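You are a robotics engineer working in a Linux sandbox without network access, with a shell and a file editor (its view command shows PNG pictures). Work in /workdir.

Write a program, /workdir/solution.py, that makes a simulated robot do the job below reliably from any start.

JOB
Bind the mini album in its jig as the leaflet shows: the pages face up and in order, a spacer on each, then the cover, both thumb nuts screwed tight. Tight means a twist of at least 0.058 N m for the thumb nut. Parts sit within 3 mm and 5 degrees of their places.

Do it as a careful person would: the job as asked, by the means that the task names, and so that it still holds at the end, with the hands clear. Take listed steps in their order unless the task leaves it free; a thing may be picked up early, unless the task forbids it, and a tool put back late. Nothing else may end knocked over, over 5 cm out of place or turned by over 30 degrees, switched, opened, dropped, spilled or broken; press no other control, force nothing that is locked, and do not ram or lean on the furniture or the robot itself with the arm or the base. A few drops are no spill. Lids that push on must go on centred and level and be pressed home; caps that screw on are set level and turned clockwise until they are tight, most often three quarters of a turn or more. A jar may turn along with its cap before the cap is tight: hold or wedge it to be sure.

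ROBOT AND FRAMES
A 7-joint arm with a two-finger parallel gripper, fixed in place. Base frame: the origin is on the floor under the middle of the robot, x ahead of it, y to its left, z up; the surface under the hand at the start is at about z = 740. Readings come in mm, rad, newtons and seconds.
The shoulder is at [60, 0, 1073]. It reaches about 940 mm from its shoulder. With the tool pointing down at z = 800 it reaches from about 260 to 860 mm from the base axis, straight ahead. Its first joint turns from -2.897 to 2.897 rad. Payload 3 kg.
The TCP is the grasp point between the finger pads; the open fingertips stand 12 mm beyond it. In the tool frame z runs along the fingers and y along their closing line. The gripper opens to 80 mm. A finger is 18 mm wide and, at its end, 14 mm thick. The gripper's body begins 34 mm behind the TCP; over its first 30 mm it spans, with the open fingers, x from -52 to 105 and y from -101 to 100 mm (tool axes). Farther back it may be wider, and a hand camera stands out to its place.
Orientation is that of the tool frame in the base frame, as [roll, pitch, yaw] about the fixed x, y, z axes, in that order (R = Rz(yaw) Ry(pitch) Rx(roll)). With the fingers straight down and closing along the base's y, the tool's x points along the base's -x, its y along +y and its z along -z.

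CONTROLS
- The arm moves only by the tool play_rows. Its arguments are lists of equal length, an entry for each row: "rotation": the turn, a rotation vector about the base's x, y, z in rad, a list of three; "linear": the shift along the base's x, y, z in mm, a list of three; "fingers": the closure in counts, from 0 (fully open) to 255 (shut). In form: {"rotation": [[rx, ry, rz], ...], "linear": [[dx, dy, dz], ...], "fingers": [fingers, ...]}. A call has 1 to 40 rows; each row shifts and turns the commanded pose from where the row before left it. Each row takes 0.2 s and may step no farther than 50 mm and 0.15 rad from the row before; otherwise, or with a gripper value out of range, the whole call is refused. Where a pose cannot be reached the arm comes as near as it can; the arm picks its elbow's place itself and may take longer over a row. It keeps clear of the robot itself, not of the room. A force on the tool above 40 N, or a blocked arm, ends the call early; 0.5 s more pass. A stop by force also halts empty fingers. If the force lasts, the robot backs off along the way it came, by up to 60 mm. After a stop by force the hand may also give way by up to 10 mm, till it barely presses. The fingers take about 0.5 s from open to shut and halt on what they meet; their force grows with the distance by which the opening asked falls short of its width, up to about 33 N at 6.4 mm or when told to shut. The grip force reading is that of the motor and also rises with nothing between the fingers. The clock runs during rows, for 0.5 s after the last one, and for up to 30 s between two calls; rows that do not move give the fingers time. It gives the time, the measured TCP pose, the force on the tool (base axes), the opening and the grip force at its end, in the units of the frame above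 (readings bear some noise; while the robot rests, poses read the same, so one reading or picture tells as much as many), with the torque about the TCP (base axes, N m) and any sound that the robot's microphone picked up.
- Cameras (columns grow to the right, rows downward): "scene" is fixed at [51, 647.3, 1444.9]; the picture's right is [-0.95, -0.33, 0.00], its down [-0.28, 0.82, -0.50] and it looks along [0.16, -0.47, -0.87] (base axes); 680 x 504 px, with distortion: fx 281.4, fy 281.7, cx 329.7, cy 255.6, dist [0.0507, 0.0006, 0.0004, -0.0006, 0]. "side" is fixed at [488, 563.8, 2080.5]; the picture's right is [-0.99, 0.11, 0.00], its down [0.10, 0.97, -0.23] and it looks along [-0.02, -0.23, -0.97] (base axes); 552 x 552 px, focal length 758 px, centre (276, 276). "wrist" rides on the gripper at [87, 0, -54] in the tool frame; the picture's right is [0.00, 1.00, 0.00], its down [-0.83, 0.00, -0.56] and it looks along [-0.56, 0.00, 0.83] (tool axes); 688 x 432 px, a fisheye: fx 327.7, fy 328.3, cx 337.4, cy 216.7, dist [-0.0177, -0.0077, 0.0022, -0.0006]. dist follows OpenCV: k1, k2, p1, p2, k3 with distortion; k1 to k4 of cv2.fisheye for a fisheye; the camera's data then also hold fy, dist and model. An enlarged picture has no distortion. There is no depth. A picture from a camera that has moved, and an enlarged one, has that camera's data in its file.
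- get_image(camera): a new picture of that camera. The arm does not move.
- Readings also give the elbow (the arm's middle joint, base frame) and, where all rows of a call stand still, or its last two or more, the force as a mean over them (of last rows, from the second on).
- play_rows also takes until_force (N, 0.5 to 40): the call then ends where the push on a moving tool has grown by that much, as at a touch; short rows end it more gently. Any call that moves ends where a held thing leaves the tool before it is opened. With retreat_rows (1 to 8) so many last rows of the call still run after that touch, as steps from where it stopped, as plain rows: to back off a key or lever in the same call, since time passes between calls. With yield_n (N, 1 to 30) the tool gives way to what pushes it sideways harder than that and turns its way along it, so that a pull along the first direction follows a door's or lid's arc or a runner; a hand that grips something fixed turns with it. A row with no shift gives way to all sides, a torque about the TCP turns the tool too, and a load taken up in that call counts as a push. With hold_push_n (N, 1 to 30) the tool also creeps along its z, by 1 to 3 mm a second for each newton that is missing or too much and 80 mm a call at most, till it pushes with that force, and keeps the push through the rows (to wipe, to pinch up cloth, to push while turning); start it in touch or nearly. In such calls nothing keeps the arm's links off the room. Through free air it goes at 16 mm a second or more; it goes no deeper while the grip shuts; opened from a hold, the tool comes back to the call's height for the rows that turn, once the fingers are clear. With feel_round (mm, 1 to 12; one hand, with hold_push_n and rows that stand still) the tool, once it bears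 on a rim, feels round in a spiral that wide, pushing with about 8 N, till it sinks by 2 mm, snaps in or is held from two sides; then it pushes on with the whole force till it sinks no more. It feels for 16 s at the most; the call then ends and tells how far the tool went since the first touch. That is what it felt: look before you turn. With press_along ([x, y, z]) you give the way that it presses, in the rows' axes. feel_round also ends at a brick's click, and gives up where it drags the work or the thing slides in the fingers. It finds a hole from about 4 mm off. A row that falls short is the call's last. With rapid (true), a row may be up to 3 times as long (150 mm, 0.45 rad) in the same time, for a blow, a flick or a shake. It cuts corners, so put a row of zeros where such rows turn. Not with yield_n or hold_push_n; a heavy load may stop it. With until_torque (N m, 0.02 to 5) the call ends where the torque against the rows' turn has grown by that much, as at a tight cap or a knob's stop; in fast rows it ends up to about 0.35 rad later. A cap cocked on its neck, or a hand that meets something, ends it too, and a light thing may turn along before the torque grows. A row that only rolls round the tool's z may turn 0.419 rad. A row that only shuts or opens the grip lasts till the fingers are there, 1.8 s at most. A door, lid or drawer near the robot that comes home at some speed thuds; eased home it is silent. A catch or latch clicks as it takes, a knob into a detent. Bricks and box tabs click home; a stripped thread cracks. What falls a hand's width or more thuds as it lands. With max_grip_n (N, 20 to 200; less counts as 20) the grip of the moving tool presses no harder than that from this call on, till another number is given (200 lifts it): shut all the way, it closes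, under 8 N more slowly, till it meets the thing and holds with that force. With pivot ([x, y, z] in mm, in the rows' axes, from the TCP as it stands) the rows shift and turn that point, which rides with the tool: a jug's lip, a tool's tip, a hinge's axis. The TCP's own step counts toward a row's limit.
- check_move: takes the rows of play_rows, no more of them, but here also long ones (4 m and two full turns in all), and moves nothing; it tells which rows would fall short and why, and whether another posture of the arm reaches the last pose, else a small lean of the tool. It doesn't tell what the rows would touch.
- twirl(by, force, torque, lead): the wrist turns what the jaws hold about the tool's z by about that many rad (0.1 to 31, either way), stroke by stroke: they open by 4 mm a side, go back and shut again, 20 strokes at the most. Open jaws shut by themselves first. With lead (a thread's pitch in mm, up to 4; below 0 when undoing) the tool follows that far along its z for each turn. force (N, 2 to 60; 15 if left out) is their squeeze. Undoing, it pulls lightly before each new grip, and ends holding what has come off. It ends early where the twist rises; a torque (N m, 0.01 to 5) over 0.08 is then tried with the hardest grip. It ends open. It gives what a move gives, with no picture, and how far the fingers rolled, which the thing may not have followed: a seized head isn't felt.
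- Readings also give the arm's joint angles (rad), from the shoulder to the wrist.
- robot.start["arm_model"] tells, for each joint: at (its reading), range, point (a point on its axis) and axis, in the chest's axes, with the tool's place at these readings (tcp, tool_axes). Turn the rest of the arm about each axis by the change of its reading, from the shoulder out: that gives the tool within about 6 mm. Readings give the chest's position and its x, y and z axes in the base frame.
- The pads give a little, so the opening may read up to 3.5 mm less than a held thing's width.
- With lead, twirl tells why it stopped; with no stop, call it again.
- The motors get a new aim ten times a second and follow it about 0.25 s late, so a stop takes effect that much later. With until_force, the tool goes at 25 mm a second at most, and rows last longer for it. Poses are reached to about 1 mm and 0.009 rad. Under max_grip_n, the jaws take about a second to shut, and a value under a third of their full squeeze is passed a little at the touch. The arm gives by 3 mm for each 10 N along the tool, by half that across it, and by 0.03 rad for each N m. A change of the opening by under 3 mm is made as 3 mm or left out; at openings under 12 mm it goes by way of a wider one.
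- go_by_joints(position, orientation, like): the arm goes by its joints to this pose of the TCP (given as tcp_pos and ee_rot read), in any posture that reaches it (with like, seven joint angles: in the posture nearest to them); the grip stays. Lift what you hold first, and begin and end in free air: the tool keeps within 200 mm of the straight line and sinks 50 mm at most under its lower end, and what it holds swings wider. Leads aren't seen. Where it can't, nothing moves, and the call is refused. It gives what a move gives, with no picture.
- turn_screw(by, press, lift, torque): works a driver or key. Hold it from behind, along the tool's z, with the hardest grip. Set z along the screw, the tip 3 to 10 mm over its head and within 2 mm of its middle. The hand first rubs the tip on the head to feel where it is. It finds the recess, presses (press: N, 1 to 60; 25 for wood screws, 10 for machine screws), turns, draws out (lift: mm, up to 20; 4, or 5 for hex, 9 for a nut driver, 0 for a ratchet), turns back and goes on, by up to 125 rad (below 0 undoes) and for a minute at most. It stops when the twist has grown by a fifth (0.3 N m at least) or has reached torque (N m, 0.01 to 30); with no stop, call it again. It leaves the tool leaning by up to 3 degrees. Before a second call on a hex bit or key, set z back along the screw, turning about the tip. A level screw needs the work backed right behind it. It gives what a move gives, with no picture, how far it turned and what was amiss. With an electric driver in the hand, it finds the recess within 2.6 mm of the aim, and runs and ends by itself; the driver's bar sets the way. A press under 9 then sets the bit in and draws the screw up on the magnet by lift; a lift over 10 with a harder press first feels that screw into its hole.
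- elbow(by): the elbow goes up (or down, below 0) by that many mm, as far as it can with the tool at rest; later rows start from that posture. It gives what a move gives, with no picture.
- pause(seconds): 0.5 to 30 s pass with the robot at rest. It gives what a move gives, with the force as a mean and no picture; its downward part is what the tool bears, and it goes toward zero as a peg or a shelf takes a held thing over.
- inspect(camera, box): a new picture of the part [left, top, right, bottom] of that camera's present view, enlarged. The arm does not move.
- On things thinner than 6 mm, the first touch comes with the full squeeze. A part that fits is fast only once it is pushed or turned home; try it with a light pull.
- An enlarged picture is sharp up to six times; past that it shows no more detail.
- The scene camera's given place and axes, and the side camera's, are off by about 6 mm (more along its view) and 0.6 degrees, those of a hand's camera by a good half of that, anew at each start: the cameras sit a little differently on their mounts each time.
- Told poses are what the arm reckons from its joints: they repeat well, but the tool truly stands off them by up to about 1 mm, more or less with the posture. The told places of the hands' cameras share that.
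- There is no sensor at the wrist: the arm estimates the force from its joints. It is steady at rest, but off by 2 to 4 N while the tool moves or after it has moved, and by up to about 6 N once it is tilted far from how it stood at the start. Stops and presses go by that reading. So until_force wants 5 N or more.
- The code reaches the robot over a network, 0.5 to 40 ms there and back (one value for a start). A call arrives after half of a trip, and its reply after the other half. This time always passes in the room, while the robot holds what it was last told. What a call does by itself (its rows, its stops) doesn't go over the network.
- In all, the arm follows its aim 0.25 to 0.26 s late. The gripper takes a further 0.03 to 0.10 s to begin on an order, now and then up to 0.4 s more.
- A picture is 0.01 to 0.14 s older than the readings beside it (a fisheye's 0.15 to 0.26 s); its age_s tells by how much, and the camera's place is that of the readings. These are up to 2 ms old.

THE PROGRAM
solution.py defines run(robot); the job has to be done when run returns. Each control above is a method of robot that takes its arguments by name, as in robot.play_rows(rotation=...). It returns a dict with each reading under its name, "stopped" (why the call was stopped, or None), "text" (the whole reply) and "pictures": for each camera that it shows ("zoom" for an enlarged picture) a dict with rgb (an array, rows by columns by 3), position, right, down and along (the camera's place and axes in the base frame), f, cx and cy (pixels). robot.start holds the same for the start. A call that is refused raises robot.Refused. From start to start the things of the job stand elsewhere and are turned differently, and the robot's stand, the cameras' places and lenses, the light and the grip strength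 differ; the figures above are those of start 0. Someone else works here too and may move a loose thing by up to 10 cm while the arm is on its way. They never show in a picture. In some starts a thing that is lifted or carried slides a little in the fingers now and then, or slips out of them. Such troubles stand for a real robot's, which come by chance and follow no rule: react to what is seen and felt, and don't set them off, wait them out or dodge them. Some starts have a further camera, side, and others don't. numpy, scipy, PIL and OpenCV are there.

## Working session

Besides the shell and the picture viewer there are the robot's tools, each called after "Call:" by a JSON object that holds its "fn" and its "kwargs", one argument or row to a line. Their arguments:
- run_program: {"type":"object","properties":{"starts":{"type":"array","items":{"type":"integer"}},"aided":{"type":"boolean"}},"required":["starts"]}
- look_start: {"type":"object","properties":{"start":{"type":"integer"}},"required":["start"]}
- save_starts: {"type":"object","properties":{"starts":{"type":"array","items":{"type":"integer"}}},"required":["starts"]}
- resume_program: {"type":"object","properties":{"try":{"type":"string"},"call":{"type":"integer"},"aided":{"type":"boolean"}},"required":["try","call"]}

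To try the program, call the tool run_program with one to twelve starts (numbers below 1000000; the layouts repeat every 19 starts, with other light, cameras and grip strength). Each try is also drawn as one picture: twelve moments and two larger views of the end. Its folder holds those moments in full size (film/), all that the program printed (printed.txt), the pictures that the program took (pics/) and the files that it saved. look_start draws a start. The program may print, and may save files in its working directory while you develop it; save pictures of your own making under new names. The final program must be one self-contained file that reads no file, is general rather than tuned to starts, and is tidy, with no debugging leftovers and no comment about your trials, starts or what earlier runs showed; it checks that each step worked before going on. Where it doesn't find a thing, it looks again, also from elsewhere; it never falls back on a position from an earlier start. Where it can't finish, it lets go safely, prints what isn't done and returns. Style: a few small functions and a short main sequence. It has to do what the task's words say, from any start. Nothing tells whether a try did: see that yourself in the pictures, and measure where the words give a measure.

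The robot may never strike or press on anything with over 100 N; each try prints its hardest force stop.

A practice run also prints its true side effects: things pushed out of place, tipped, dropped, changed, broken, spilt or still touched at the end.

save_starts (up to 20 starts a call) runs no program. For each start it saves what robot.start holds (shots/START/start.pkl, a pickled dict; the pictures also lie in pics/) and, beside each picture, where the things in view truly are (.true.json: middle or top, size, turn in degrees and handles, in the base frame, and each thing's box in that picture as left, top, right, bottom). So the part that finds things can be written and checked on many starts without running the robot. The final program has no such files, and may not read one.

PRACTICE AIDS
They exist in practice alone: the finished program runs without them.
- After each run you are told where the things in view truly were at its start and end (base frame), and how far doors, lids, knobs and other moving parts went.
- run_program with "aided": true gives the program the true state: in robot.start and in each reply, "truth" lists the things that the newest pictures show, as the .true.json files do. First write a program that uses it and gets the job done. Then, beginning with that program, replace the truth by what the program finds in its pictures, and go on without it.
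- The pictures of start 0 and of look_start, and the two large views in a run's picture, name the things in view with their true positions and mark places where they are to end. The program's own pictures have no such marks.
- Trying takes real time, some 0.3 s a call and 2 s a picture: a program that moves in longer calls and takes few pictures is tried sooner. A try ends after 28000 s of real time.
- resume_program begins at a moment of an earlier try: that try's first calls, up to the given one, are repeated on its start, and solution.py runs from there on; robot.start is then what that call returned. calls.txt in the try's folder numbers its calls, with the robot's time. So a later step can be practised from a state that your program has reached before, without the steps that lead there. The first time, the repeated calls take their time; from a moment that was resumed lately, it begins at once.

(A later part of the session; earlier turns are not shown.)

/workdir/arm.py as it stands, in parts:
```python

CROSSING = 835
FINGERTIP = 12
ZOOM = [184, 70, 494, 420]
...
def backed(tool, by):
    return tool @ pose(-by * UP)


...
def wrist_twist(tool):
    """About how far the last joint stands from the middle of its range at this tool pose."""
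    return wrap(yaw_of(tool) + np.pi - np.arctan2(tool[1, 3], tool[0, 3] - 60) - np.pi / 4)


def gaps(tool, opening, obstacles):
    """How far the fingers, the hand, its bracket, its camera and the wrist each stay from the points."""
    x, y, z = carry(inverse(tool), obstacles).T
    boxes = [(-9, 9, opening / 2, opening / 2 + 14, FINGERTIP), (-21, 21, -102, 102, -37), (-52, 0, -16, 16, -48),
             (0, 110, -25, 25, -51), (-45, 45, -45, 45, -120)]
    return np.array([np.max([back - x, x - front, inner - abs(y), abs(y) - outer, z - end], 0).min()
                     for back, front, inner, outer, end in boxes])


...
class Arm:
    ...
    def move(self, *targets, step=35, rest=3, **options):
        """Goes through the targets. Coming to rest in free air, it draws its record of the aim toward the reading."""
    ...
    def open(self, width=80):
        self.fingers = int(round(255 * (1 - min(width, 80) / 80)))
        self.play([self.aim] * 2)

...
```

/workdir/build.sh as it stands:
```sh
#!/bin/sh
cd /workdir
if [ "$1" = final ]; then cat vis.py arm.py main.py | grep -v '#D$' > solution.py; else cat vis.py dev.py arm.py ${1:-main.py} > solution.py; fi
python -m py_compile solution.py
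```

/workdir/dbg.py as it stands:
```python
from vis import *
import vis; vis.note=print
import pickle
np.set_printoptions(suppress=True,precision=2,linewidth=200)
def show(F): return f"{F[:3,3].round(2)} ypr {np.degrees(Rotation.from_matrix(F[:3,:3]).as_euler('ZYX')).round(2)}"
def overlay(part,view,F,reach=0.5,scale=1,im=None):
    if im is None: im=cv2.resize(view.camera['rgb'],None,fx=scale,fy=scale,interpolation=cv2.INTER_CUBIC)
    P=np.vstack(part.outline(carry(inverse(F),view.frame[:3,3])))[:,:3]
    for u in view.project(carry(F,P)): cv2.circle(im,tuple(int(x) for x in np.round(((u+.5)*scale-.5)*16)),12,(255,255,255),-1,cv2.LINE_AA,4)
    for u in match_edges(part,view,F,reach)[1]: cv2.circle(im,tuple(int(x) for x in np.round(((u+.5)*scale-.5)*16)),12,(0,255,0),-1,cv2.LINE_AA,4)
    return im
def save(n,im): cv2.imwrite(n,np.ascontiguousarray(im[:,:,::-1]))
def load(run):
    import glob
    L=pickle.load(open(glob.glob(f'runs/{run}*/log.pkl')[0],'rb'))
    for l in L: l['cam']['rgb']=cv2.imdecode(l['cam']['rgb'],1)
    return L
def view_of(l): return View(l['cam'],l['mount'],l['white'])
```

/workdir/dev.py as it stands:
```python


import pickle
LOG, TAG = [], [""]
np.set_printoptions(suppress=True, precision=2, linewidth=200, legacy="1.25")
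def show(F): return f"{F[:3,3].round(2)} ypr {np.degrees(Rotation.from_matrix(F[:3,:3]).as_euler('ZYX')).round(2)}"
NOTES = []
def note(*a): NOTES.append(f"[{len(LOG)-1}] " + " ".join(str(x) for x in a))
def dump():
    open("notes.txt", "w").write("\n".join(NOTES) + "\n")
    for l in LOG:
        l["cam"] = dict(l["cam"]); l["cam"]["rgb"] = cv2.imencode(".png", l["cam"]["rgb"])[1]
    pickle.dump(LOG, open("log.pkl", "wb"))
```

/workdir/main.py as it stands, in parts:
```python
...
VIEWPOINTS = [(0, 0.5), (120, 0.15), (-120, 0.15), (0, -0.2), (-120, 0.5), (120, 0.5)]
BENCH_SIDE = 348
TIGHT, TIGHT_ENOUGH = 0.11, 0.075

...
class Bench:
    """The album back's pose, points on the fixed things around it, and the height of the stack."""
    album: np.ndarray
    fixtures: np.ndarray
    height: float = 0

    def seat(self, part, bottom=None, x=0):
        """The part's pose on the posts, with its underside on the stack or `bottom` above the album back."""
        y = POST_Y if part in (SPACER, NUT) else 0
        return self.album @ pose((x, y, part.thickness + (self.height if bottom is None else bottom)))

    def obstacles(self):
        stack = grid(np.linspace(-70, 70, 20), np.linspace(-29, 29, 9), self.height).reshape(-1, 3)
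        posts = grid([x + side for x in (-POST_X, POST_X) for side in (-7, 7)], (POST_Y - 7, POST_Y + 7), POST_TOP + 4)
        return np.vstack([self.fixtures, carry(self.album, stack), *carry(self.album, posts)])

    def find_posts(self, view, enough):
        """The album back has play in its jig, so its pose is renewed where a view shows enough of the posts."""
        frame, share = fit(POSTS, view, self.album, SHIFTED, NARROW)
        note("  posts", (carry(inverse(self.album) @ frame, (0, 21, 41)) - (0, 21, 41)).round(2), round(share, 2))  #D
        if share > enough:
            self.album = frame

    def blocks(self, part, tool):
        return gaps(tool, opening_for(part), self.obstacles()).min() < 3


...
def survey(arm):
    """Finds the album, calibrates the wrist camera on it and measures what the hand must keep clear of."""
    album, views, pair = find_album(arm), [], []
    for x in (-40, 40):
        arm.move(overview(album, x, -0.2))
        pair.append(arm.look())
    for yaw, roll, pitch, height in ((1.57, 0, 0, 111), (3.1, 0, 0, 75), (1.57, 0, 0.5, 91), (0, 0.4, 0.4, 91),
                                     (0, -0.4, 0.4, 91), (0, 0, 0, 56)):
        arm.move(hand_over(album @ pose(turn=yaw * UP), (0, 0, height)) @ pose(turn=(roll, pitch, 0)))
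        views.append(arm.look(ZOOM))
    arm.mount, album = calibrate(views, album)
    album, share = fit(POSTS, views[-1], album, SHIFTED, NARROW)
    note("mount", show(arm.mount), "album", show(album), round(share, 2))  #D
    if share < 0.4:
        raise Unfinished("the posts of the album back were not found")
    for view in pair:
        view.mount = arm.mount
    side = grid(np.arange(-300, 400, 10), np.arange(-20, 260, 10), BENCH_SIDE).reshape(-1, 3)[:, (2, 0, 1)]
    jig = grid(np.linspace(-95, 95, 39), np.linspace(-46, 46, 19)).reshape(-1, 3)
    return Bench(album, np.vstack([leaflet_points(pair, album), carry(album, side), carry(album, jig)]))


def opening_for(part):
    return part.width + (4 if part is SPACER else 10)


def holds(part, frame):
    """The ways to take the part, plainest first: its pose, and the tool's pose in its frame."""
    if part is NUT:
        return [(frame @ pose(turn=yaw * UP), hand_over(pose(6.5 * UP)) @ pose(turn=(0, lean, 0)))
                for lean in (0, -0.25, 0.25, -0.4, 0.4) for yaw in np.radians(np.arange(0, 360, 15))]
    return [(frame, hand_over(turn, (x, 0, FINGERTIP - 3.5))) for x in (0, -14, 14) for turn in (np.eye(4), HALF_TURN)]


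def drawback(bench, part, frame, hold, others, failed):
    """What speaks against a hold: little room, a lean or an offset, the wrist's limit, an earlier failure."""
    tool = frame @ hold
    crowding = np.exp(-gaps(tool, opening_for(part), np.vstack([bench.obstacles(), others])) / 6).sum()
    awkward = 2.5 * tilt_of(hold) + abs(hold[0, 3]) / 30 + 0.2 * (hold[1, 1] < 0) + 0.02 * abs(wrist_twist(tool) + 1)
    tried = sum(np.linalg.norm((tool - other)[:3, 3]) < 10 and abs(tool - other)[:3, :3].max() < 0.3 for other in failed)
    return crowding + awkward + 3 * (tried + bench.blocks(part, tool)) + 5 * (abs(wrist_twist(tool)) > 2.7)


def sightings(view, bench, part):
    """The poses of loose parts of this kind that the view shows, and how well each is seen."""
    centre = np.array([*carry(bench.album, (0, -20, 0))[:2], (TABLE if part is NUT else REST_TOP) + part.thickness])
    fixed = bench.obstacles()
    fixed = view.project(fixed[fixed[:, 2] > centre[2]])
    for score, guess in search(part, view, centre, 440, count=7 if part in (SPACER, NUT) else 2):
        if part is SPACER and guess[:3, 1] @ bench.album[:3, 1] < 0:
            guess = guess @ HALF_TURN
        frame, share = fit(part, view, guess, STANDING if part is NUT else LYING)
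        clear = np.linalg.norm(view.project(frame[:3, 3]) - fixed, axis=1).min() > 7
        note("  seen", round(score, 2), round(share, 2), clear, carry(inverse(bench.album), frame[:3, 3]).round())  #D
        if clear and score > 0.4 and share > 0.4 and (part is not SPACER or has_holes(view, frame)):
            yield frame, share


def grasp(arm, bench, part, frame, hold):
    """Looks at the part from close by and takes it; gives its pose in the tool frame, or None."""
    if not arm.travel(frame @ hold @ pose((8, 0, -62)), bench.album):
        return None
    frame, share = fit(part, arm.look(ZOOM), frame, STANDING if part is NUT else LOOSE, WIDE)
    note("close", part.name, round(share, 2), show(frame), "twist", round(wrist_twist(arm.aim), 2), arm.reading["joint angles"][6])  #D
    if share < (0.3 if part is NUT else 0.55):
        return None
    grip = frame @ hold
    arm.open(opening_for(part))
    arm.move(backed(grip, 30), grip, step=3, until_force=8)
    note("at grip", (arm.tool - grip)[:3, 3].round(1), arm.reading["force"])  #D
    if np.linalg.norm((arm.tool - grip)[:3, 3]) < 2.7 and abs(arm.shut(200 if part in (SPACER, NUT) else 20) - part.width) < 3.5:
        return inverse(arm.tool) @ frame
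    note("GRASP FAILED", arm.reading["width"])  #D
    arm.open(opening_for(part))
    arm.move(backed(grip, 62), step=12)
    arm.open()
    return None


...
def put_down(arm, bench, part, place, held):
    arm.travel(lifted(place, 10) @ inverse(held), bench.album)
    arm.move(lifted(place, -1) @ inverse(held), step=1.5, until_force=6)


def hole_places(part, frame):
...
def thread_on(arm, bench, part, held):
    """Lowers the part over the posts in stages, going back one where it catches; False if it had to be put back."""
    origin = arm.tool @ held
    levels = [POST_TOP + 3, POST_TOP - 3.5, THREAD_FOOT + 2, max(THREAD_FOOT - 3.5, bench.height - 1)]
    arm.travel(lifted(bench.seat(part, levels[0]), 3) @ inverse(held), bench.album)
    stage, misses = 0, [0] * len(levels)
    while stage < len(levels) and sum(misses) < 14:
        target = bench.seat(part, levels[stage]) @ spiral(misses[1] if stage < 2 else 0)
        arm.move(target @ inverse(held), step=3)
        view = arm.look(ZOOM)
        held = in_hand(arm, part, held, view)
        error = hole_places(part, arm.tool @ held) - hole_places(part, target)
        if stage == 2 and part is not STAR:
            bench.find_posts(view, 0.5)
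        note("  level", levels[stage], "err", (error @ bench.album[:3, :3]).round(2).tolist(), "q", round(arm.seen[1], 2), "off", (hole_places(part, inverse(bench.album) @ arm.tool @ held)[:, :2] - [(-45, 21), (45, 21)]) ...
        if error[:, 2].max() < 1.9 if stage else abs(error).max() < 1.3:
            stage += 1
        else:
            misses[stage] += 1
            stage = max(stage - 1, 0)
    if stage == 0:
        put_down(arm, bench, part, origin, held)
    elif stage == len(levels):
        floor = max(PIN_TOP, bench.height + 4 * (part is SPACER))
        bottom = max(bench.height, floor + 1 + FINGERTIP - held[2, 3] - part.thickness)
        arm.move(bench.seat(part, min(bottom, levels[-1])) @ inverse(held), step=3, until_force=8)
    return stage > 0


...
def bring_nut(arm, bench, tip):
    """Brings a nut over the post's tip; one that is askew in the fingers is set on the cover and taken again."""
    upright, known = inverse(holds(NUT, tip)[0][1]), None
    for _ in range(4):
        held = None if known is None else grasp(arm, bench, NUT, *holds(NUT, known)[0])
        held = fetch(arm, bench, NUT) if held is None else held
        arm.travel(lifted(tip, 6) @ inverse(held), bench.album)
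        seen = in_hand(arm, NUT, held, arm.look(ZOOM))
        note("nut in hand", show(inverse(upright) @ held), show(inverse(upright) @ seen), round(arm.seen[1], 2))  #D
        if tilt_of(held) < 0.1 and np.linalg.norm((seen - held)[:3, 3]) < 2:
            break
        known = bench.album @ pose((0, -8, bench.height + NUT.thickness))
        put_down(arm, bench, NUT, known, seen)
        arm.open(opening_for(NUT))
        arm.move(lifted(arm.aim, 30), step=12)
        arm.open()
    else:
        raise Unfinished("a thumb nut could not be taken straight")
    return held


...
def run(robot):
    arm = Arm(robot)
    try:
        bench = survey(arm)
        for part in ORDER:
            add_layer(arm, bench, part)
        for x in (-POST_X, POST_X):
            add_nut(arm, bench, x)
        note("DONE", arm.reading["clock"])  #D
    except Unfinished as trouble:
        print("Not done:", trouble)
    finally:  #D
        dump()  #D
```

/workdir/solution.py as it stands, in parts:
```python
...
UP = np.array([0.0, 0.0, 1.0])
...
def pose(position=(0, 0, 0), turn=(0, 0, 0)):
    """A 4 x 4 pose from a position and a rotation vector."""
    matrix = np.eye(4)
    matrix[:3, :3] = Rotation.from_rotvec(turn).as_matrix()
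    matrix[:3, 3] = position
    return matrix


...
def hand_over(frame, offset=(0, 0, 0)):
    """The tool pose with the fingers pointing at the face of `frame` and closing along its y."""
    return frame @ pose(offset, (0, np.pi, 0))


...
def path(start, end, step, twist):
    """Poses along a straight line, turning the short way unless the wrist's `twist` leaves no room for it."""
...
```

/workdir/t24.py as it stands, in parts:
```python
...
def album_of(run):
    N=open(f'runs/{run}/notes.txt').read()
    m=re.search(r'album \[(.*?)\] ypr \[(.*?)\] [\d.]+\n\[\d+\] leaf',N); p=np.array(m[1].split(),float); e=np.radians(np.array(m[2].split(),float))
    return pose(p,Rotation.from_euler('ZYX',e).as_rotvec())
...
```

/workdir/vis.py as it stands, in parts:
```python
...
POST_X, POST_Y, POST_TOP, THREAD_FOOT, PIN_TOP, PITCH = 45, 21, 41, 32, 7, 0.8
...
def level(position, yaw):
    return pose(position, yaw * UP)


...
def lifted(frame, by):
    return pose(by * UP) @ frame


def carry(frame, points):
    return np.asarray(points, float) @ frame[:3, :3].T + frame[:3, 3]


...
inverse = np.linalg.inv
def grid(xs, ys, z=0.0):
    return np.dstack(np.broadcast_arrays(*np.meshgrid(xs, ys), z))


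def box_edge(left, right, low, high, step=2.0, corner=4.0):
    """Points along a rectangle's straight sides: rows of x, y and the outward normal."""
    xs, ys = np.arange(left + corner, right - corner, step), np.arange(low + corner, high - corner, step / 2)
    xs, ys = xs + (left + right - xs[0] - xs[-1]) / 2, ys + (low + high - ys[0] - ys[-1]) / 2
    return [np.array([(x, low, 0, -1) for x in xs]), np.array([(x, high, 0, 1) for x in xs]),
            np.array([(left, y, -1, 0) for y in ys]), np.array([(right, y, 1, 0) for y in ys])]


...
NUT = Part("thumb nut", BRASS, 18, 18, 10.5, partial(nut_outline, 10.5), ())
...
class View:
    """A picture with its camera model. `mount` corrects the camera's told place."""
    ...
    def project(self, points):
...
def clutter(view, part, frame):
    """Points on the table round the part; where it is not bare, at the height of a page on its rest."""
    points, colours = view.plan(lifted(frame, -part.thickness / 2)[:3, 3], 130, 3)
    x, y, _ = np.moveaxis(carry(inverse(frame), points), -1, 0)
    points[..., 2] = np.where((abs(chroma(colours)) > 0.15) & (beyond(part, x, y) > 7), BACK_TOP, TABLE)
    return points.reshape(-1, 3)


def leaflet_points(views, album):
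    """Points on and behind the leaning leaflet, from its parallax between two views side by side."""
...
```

```bash
cd /workdir && cp main.py main_v020.py && cp arm.py arm_v020.py && cp vis.py vis_v020.py && python - <<'E'
import re
m=open('main.py').read()
m=m.replace('''    """The album back's pose, points on the fixed things around it, and the height of the stack."""
    album: np.ndarray
    fixtures: np.ndarray
''','''    """The album back's pose, points on the leaflet, and the height of the stack."""
    album: np.ndarray
    leaflet: np.ndarray
''')
m=m.replace('''    def obstacles(self):
        stack = grid(np.linspace(-70, 70, 20), np.linspace(-29, 29, 9), self.height).reshape(-1, 3)
        posts = grid([x + side for x in (-POST_X, POST_X) for side in (-7, 7)], (POST_Y - 7, POST_Y + 7), POST_TOP + 4)
        return np.vstack([self.fixtures, carry(self.album, stack), *carry(self.album, posts)])
''','''    def stack(self):
        return carry(self.album, block((-70, 70), (-29, 29), (self.height, self.height), 7))

    def posts(self):
        post = block((-7, 7), (POST_Y - 7, POST_Y + 7), (self.height, POST_TOP + 4), 7)
        return carry(self.album, np.vstack([post - (POST_X, 0, 0), post + (POST_X, 0, 0)]))

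    def obstacles(self):
        return np.vstack([self.leaflet, self.stack(), self.posts(), carry(self.album, JIG), carry(self.album, BENCH_SIDE)])
''')
m=m.replace('''BENCH_SIDE = 348
''','''JIG = block((-95, 95), (-46, 46), (0, 0), 5)
BENCH_SIDE = block((348, 348), (-300, 400), (-20, 260), 10)
''')
m=m.replace('''    side = grid(np.arange(-300, 400, 10), np.arange(-20, 260, 10), BENCH_SIDE).reshape(-1, 3)[:, (2, 0, 1)]
    jig = grid(np.linspace(-95, 95, 39), np.linspace(-46, 46, 19)).reshape(-1, 3)
    return Bench(album, np.vstack([leaflet_points(pair, album), carry(album, side), carry(album, jig)]))
''','''    return Bench(album, leaflet_points(pair, album))
''')
m=m.replace('''    fixed = bench.obstacles()
    fixed = view.project(fixed[fixed[:, 2] > centre[2]])
''','''    lookalikes = np.vstack([bench.leaflet, bench.posts() if part is NUT else bench.stack()])
    lookalikes = view.project(lookalikes[lookalikes[:, 2] > centre[2]])
''').replace("- fixed, axis=1)","- lookalikes, axis=1)")
m=m.replace('''5 * (abs(wrist_twist(tool)) > 2.7)''','''5 * (abs(wrist_twist(tool)) > 2.7) + 20 * (not in_reach(tool))''')
m=m.replace("floor = max(PIN_TOP, ","floor = max(PIN_TOP + 2, ")
open('main.py','w').write(m)
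v=open('vis.py').read()
v=v.replace('''def box_edge(''','''def block(*spans, step):
    """Points that fill a box, given by its spans along x, y and z."""
    ticks = [np.linspace(low, high, int(np.ceil((high - low) / step)) + 1) for low, high in spans]
    return np.stack(np.meshgrid(*ticks), -1).reshape(-1, 3)


def box_edge(''').replace("def block(*spans, step)","def block(xs, ys, zs, step)").replace("in spans]","in (xs, ys, zs)]")
open('vis.py','w').write(v)
a=open('arm.py').read()
a=a.replace('''def gaps(''','''def in_reach(tool):
    """The wrist lies 207 mm behind the TCP and 88 mm to any side; the stretched arm brings it 719 mm out."""
    x, y, z = carry(inverse(backed(tool, 207)), SHOULDER)
    return np.hypot(np.hypot(x, y) - 88, z) < 714


def gaps(''').replace("CROSSING = 835\n","SHOULDER = (60, 0, 1073)\nCROSSING = 835\n").replace("tool[0, 3] - 60)","tool[0, 3] - SHOULDER[0])")
open('arm.py','w').write(a)
E
./build.sh; cat > t30.py <<'E'
import sys,glob,json,re,pickle
import solution as S
from solution import *
from dbg import load
from t24 import album_of
S.note=lambda *a:None
def bench_of(run):
    L=load(run); A=album_of(run); mount=L[-1]['mount']
    pair=[View(L[k]['cam'],mount,L[k]['white']) for k in (1,2)]
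    return L,Bench(A,leaflet_points(pair,A),33)
def job(run):
    L,b=bench_of(run); A=b.album; lay=int(run.split('start')[1])%19
    T=[t for f in glob.glob(f'shots/{lay}/pics/*.true.json') for t in json.load(open(f))['things']]
    nuts={tuple(np.round(carry(inverse(A),t['centre'])[:2]/4)*4) for t in T if 'nut' in t['name']}
    k=[i for i,l in enumerate(L) if l['tag'].startswith('nut') and l['cam']['rgb'].shape[0]==432][0]
    view=View(L[k]['cam'],L[k]['mount'],L[k]['white'])
    rng=np.random.default_rng(0); res=[]
    for n in nuts:
        for j in range(40):
            d=0 if j==0 else rng.uniform(30,100); a=rng.uniform(0,7)
            p=np.array(n)+d*np.array([np.cos(a),np.sin(a)])
            F=level([*carry(A,(*p,0))[:2],750.5],0)
            others=clutter(view,NUT,F)
            allp=np.vstack([b.obstacles(),others[others[:,2]>745]]); allp=allp[allp[:,2]<775]
            if j and (np.linalg.norm(allp[:,:2]-F[:2,3],axis=1).min()<17 or abs(p[0])>325): continue
            c,f,h=min(((drawback(b,NUT,*o,others,[])-3.6,*o) for o in holds(NUT,F)),key=lambda o:o[0])
            g=gaps(f@h,28,b.obstacles())
            res.append((p,c,g.min(),in_reach(f@h),j))
    bad=[r for r in res if r[1]>12 or r[2]<0]
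    return f"{run} L{lay} nuts {nuts} n {len(res)} bad {len(bad)} "+" ".join(f"({r[0][0]:.0f},{r[0][1]:.0f}:{r[1]:.0f},{r[2]:.0f}{'' if r[3] else ',R'}{'' if r[4] else '!!'})" for r in bad[:9])
if __name__=='__main__':
    from multiprocessing import Pool
    runs=['018_start19','018_start20','018_start32']+[f'019_start{k}' for k in (40,43,44,46)]+[f'020_start{k}' for k in (41,42,45,47,48,49,50)]
    with Pool(4) as P:
        for r in P.imap(job,runs): print(r,flush=True)
E
nproc; time OMP_NUM_THREADS=1 python t30.py
```

```text
2
018_start19 L0 nuts {(-248.0, 72.0), (-48.0, 100.0)} n 45 bad 0 
018_start20 L1 nuts {(-84.0, 76.0), (-240.0, 80.0)} n 60 bad 0 
018_start32 L13 nuts {(0.0, 80.0), (16.0, 120.0)} n 35 bad 0 
019_start40 L2 nuts {(76.0, -112.0), (92.0, 84.0)} n 51 bad 0 
019_start43 L5 nuts {(-60.0, 64.0), (56.0, 68.0)} n 40 bad 0 
019_start44 L6 nuts {(-116.0, -112.0), (204.0, 100.0)} n 63 bad 3 (150,107:5,-5) (203,192:3,-5) (155,112:4,-5)
019_start46 L8 nuts {(56.0, 100.0), (212.0, 60.0)} n 54 bad 7 (296,105:18,11,R) (302,100:18,8,R) (297,76:3,-1) (297,102:18,11,R) (291,100:17,5,R) (259,136:17,17,R) (273,135:17,18,R)
020_start41 L3 nuts {(16.0, 60.0), (-108.0, -80.0)} n 31 bad 0 
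020_start42 L4 nuts {(104.0, -140.0), (108.0, 80.0)} n 55 bad 0 
020_start45 L7 nuts {(308.0, -40.0), (-16.0, 84.0)} n 34 bad 0 
020_start47 L9 nuts {(148.0, 108.0), (36.0, 64.0)} n 52 bad 1 (146,200:3,-0)
020_start48 L10 nuts {(-272.0, 152.0), (-96.0, 92.0)} n 58 bad 2 (-183,175:3,-2) (-179,187:4,-6)
020_start49 L11 nuts {(64.0, -68.0), (52.0, 88.0)} n 41 bad 0 
020_start50 L12 nuts {(168.0, 200.0), (-52.0, 96.0)} n 41 bad 11 (168,200:4,-4!!) (212,237:3,-3) (201,246:3,-4) (257,223:2,-0) (166,292:23,2,R) (229,241:3,-4) (164,286:22,3,R) (203,226:4,-6) (181,276:22,1,R)
real	1m55.636s
user	3m27.836s
sys	0m2.387s
```

```bash
cd /workdir && python - <<'E'
m=open('main.py').read()
m=m.replace("for lean in (0, -0.25, 0.25, -0.4, 0.4)","for lean in (0, -0.25, 0.25, -0.4, 0.4, -0.6)")
open('main.py','w').write(m)
E
./build.sh; python - <<'E'
import sys; sys.path.insert(0,'/workdir')
from solution import *
for lean in (-.6,.4):
    h=hand_over(pose(6.5*UP))@pose(turn=(0,lean,0)); print(lean,carry(h,(87,0,-54)))
E
sed -i "s/runs=\[.*/runs=['019_start44','019_start46','020_start48','020_start50']/; s/Pool(4)/Pool(2)/" t30.py; OMP_NUM_THREADS=1 python t30.py
```

```text
-0.6 [-102.29    0.      1.94]
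0.4 [-59.1    0.    90.12]
019_start44 L6 nuts {(-116.0, -112.0), (204.0, 100.0)} n 63 bad 3 (150,107:5,-5) (203,192:3,-5) (155,112:4,-5)
019_start46 L8 nuts {(56.0, 100.0), (212.0, 60.0)} n 54 bad 5 (296,105:17,-6) (302,100:18,8,R) (297,102:18,11,R) (259,136:17,17,R) (273,135:17,18,R)
020_start48 L10 nuts {(-272.0, 152.0), (-96.0, 92.0)} n 58 bad 0 
020_start50 L12 nuts {(168.0, 200.0), (-52.0, 96.0)} n 41 bad 11 (168,200:4,-4!!) (212,237:3,-3) (201,246:3,-4) (257,223:2,-0) (166,292:23,2,R) (229,241:3,-4) (164,286:22,3,R) (203,226:4,-6) (181,276:21,4,R)
```

```bash
cd /workdir && sed -i 's/(0, -0.25, 0.25, -0.4, 0.4, -0.6)/(0, -0.25, 0.25, -0.4, 0.4, 0.6)/' main.py && ./build.sh && OMP_NUM_THREADS=1 python t30.py
```

```text
019_start44 L6 nuts {(-116.0, -112.0), (204.0, 100.0)} n 63 bad 3 (150,107:5,-5) (203,192:3,-5) (155,112:4,-5)
019_start46 L8 nuts {(56.0, 100.0), (212.0, 60.0)} n 54 bad 7 (296,105:6,-6) (302,100:12,-12) (297,76:3,-1) (297,102:7,-8) (291,100:4,-2) (259,136:17,17,R) (273,135:17,18,R)
020_start48 L10 nuts {(-272.0, 152.0), (-96.0, 92.0)} n 58 bad 2 (-183,175:3,-2) (-179,187:4,-6)
020_start50 L12 nuts {(168.0, 200.0), (-52.0, 96.0)} n 41 bad 11 (168,200:4,-4!!) (212,237:3,-3) (201,246:3,-4) (257,223:2,-0) (166,292:23,2,R) (229,241:3,-4) (164,286:22,3,R) (203,226:4,-6) (181,276:20,4,R)
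```

```bash
cd /workdir && python - <<'E'
m=open('main.py').read()
m=m.replace("(0, -0.25, 0.25, -0.4, 0.4, 0.6)","(0, -0.25, 0.25, -0.4, 0.4)")
m=m.replace('''    note("GRASP FAILED", arm.reading["width"])  #D
    arm.open(opening_for(part))
    arm.move(backed(grip, 62), step=12)
    arm.open()
    return None
''','''    note("GRASP FAILED", arm.reading["width"])  #D
    let_go(arm, part)
    return None
''')
m=m.replace('''def grasp(arm''','''def let_go(arm, part):
    arm.open(opening_for(part))
    arm.move(backed(arm.aim, 50), step=12)
    arm.open()


def grasp(arm''')
m=m.replace('''    arm.move(lifted(place, -1) @ inverse(held), step=1.5, until_force=6)
''','''    arm.move(lifted(place, -1) @ inverse(held), step=1.5, until_force=6)
    let_go(arm, part)
''')
m=m.replace('''        put_down(arm, bench, NUT, known, seen)
        arm.open(opening_for(NUT))
        arm.move(lifted(arm.aim, 30), step=12)
        arm.open()
''','''        put_down(arm, bench, NUT, known, seen)
''')
m=m.replace("    except Unfinished as trouble:","    except (Unfinished, robot.Refused) as trouble:")
open('main.py','w').write(m)
E
./build.sh
```

```text
(no output)
```

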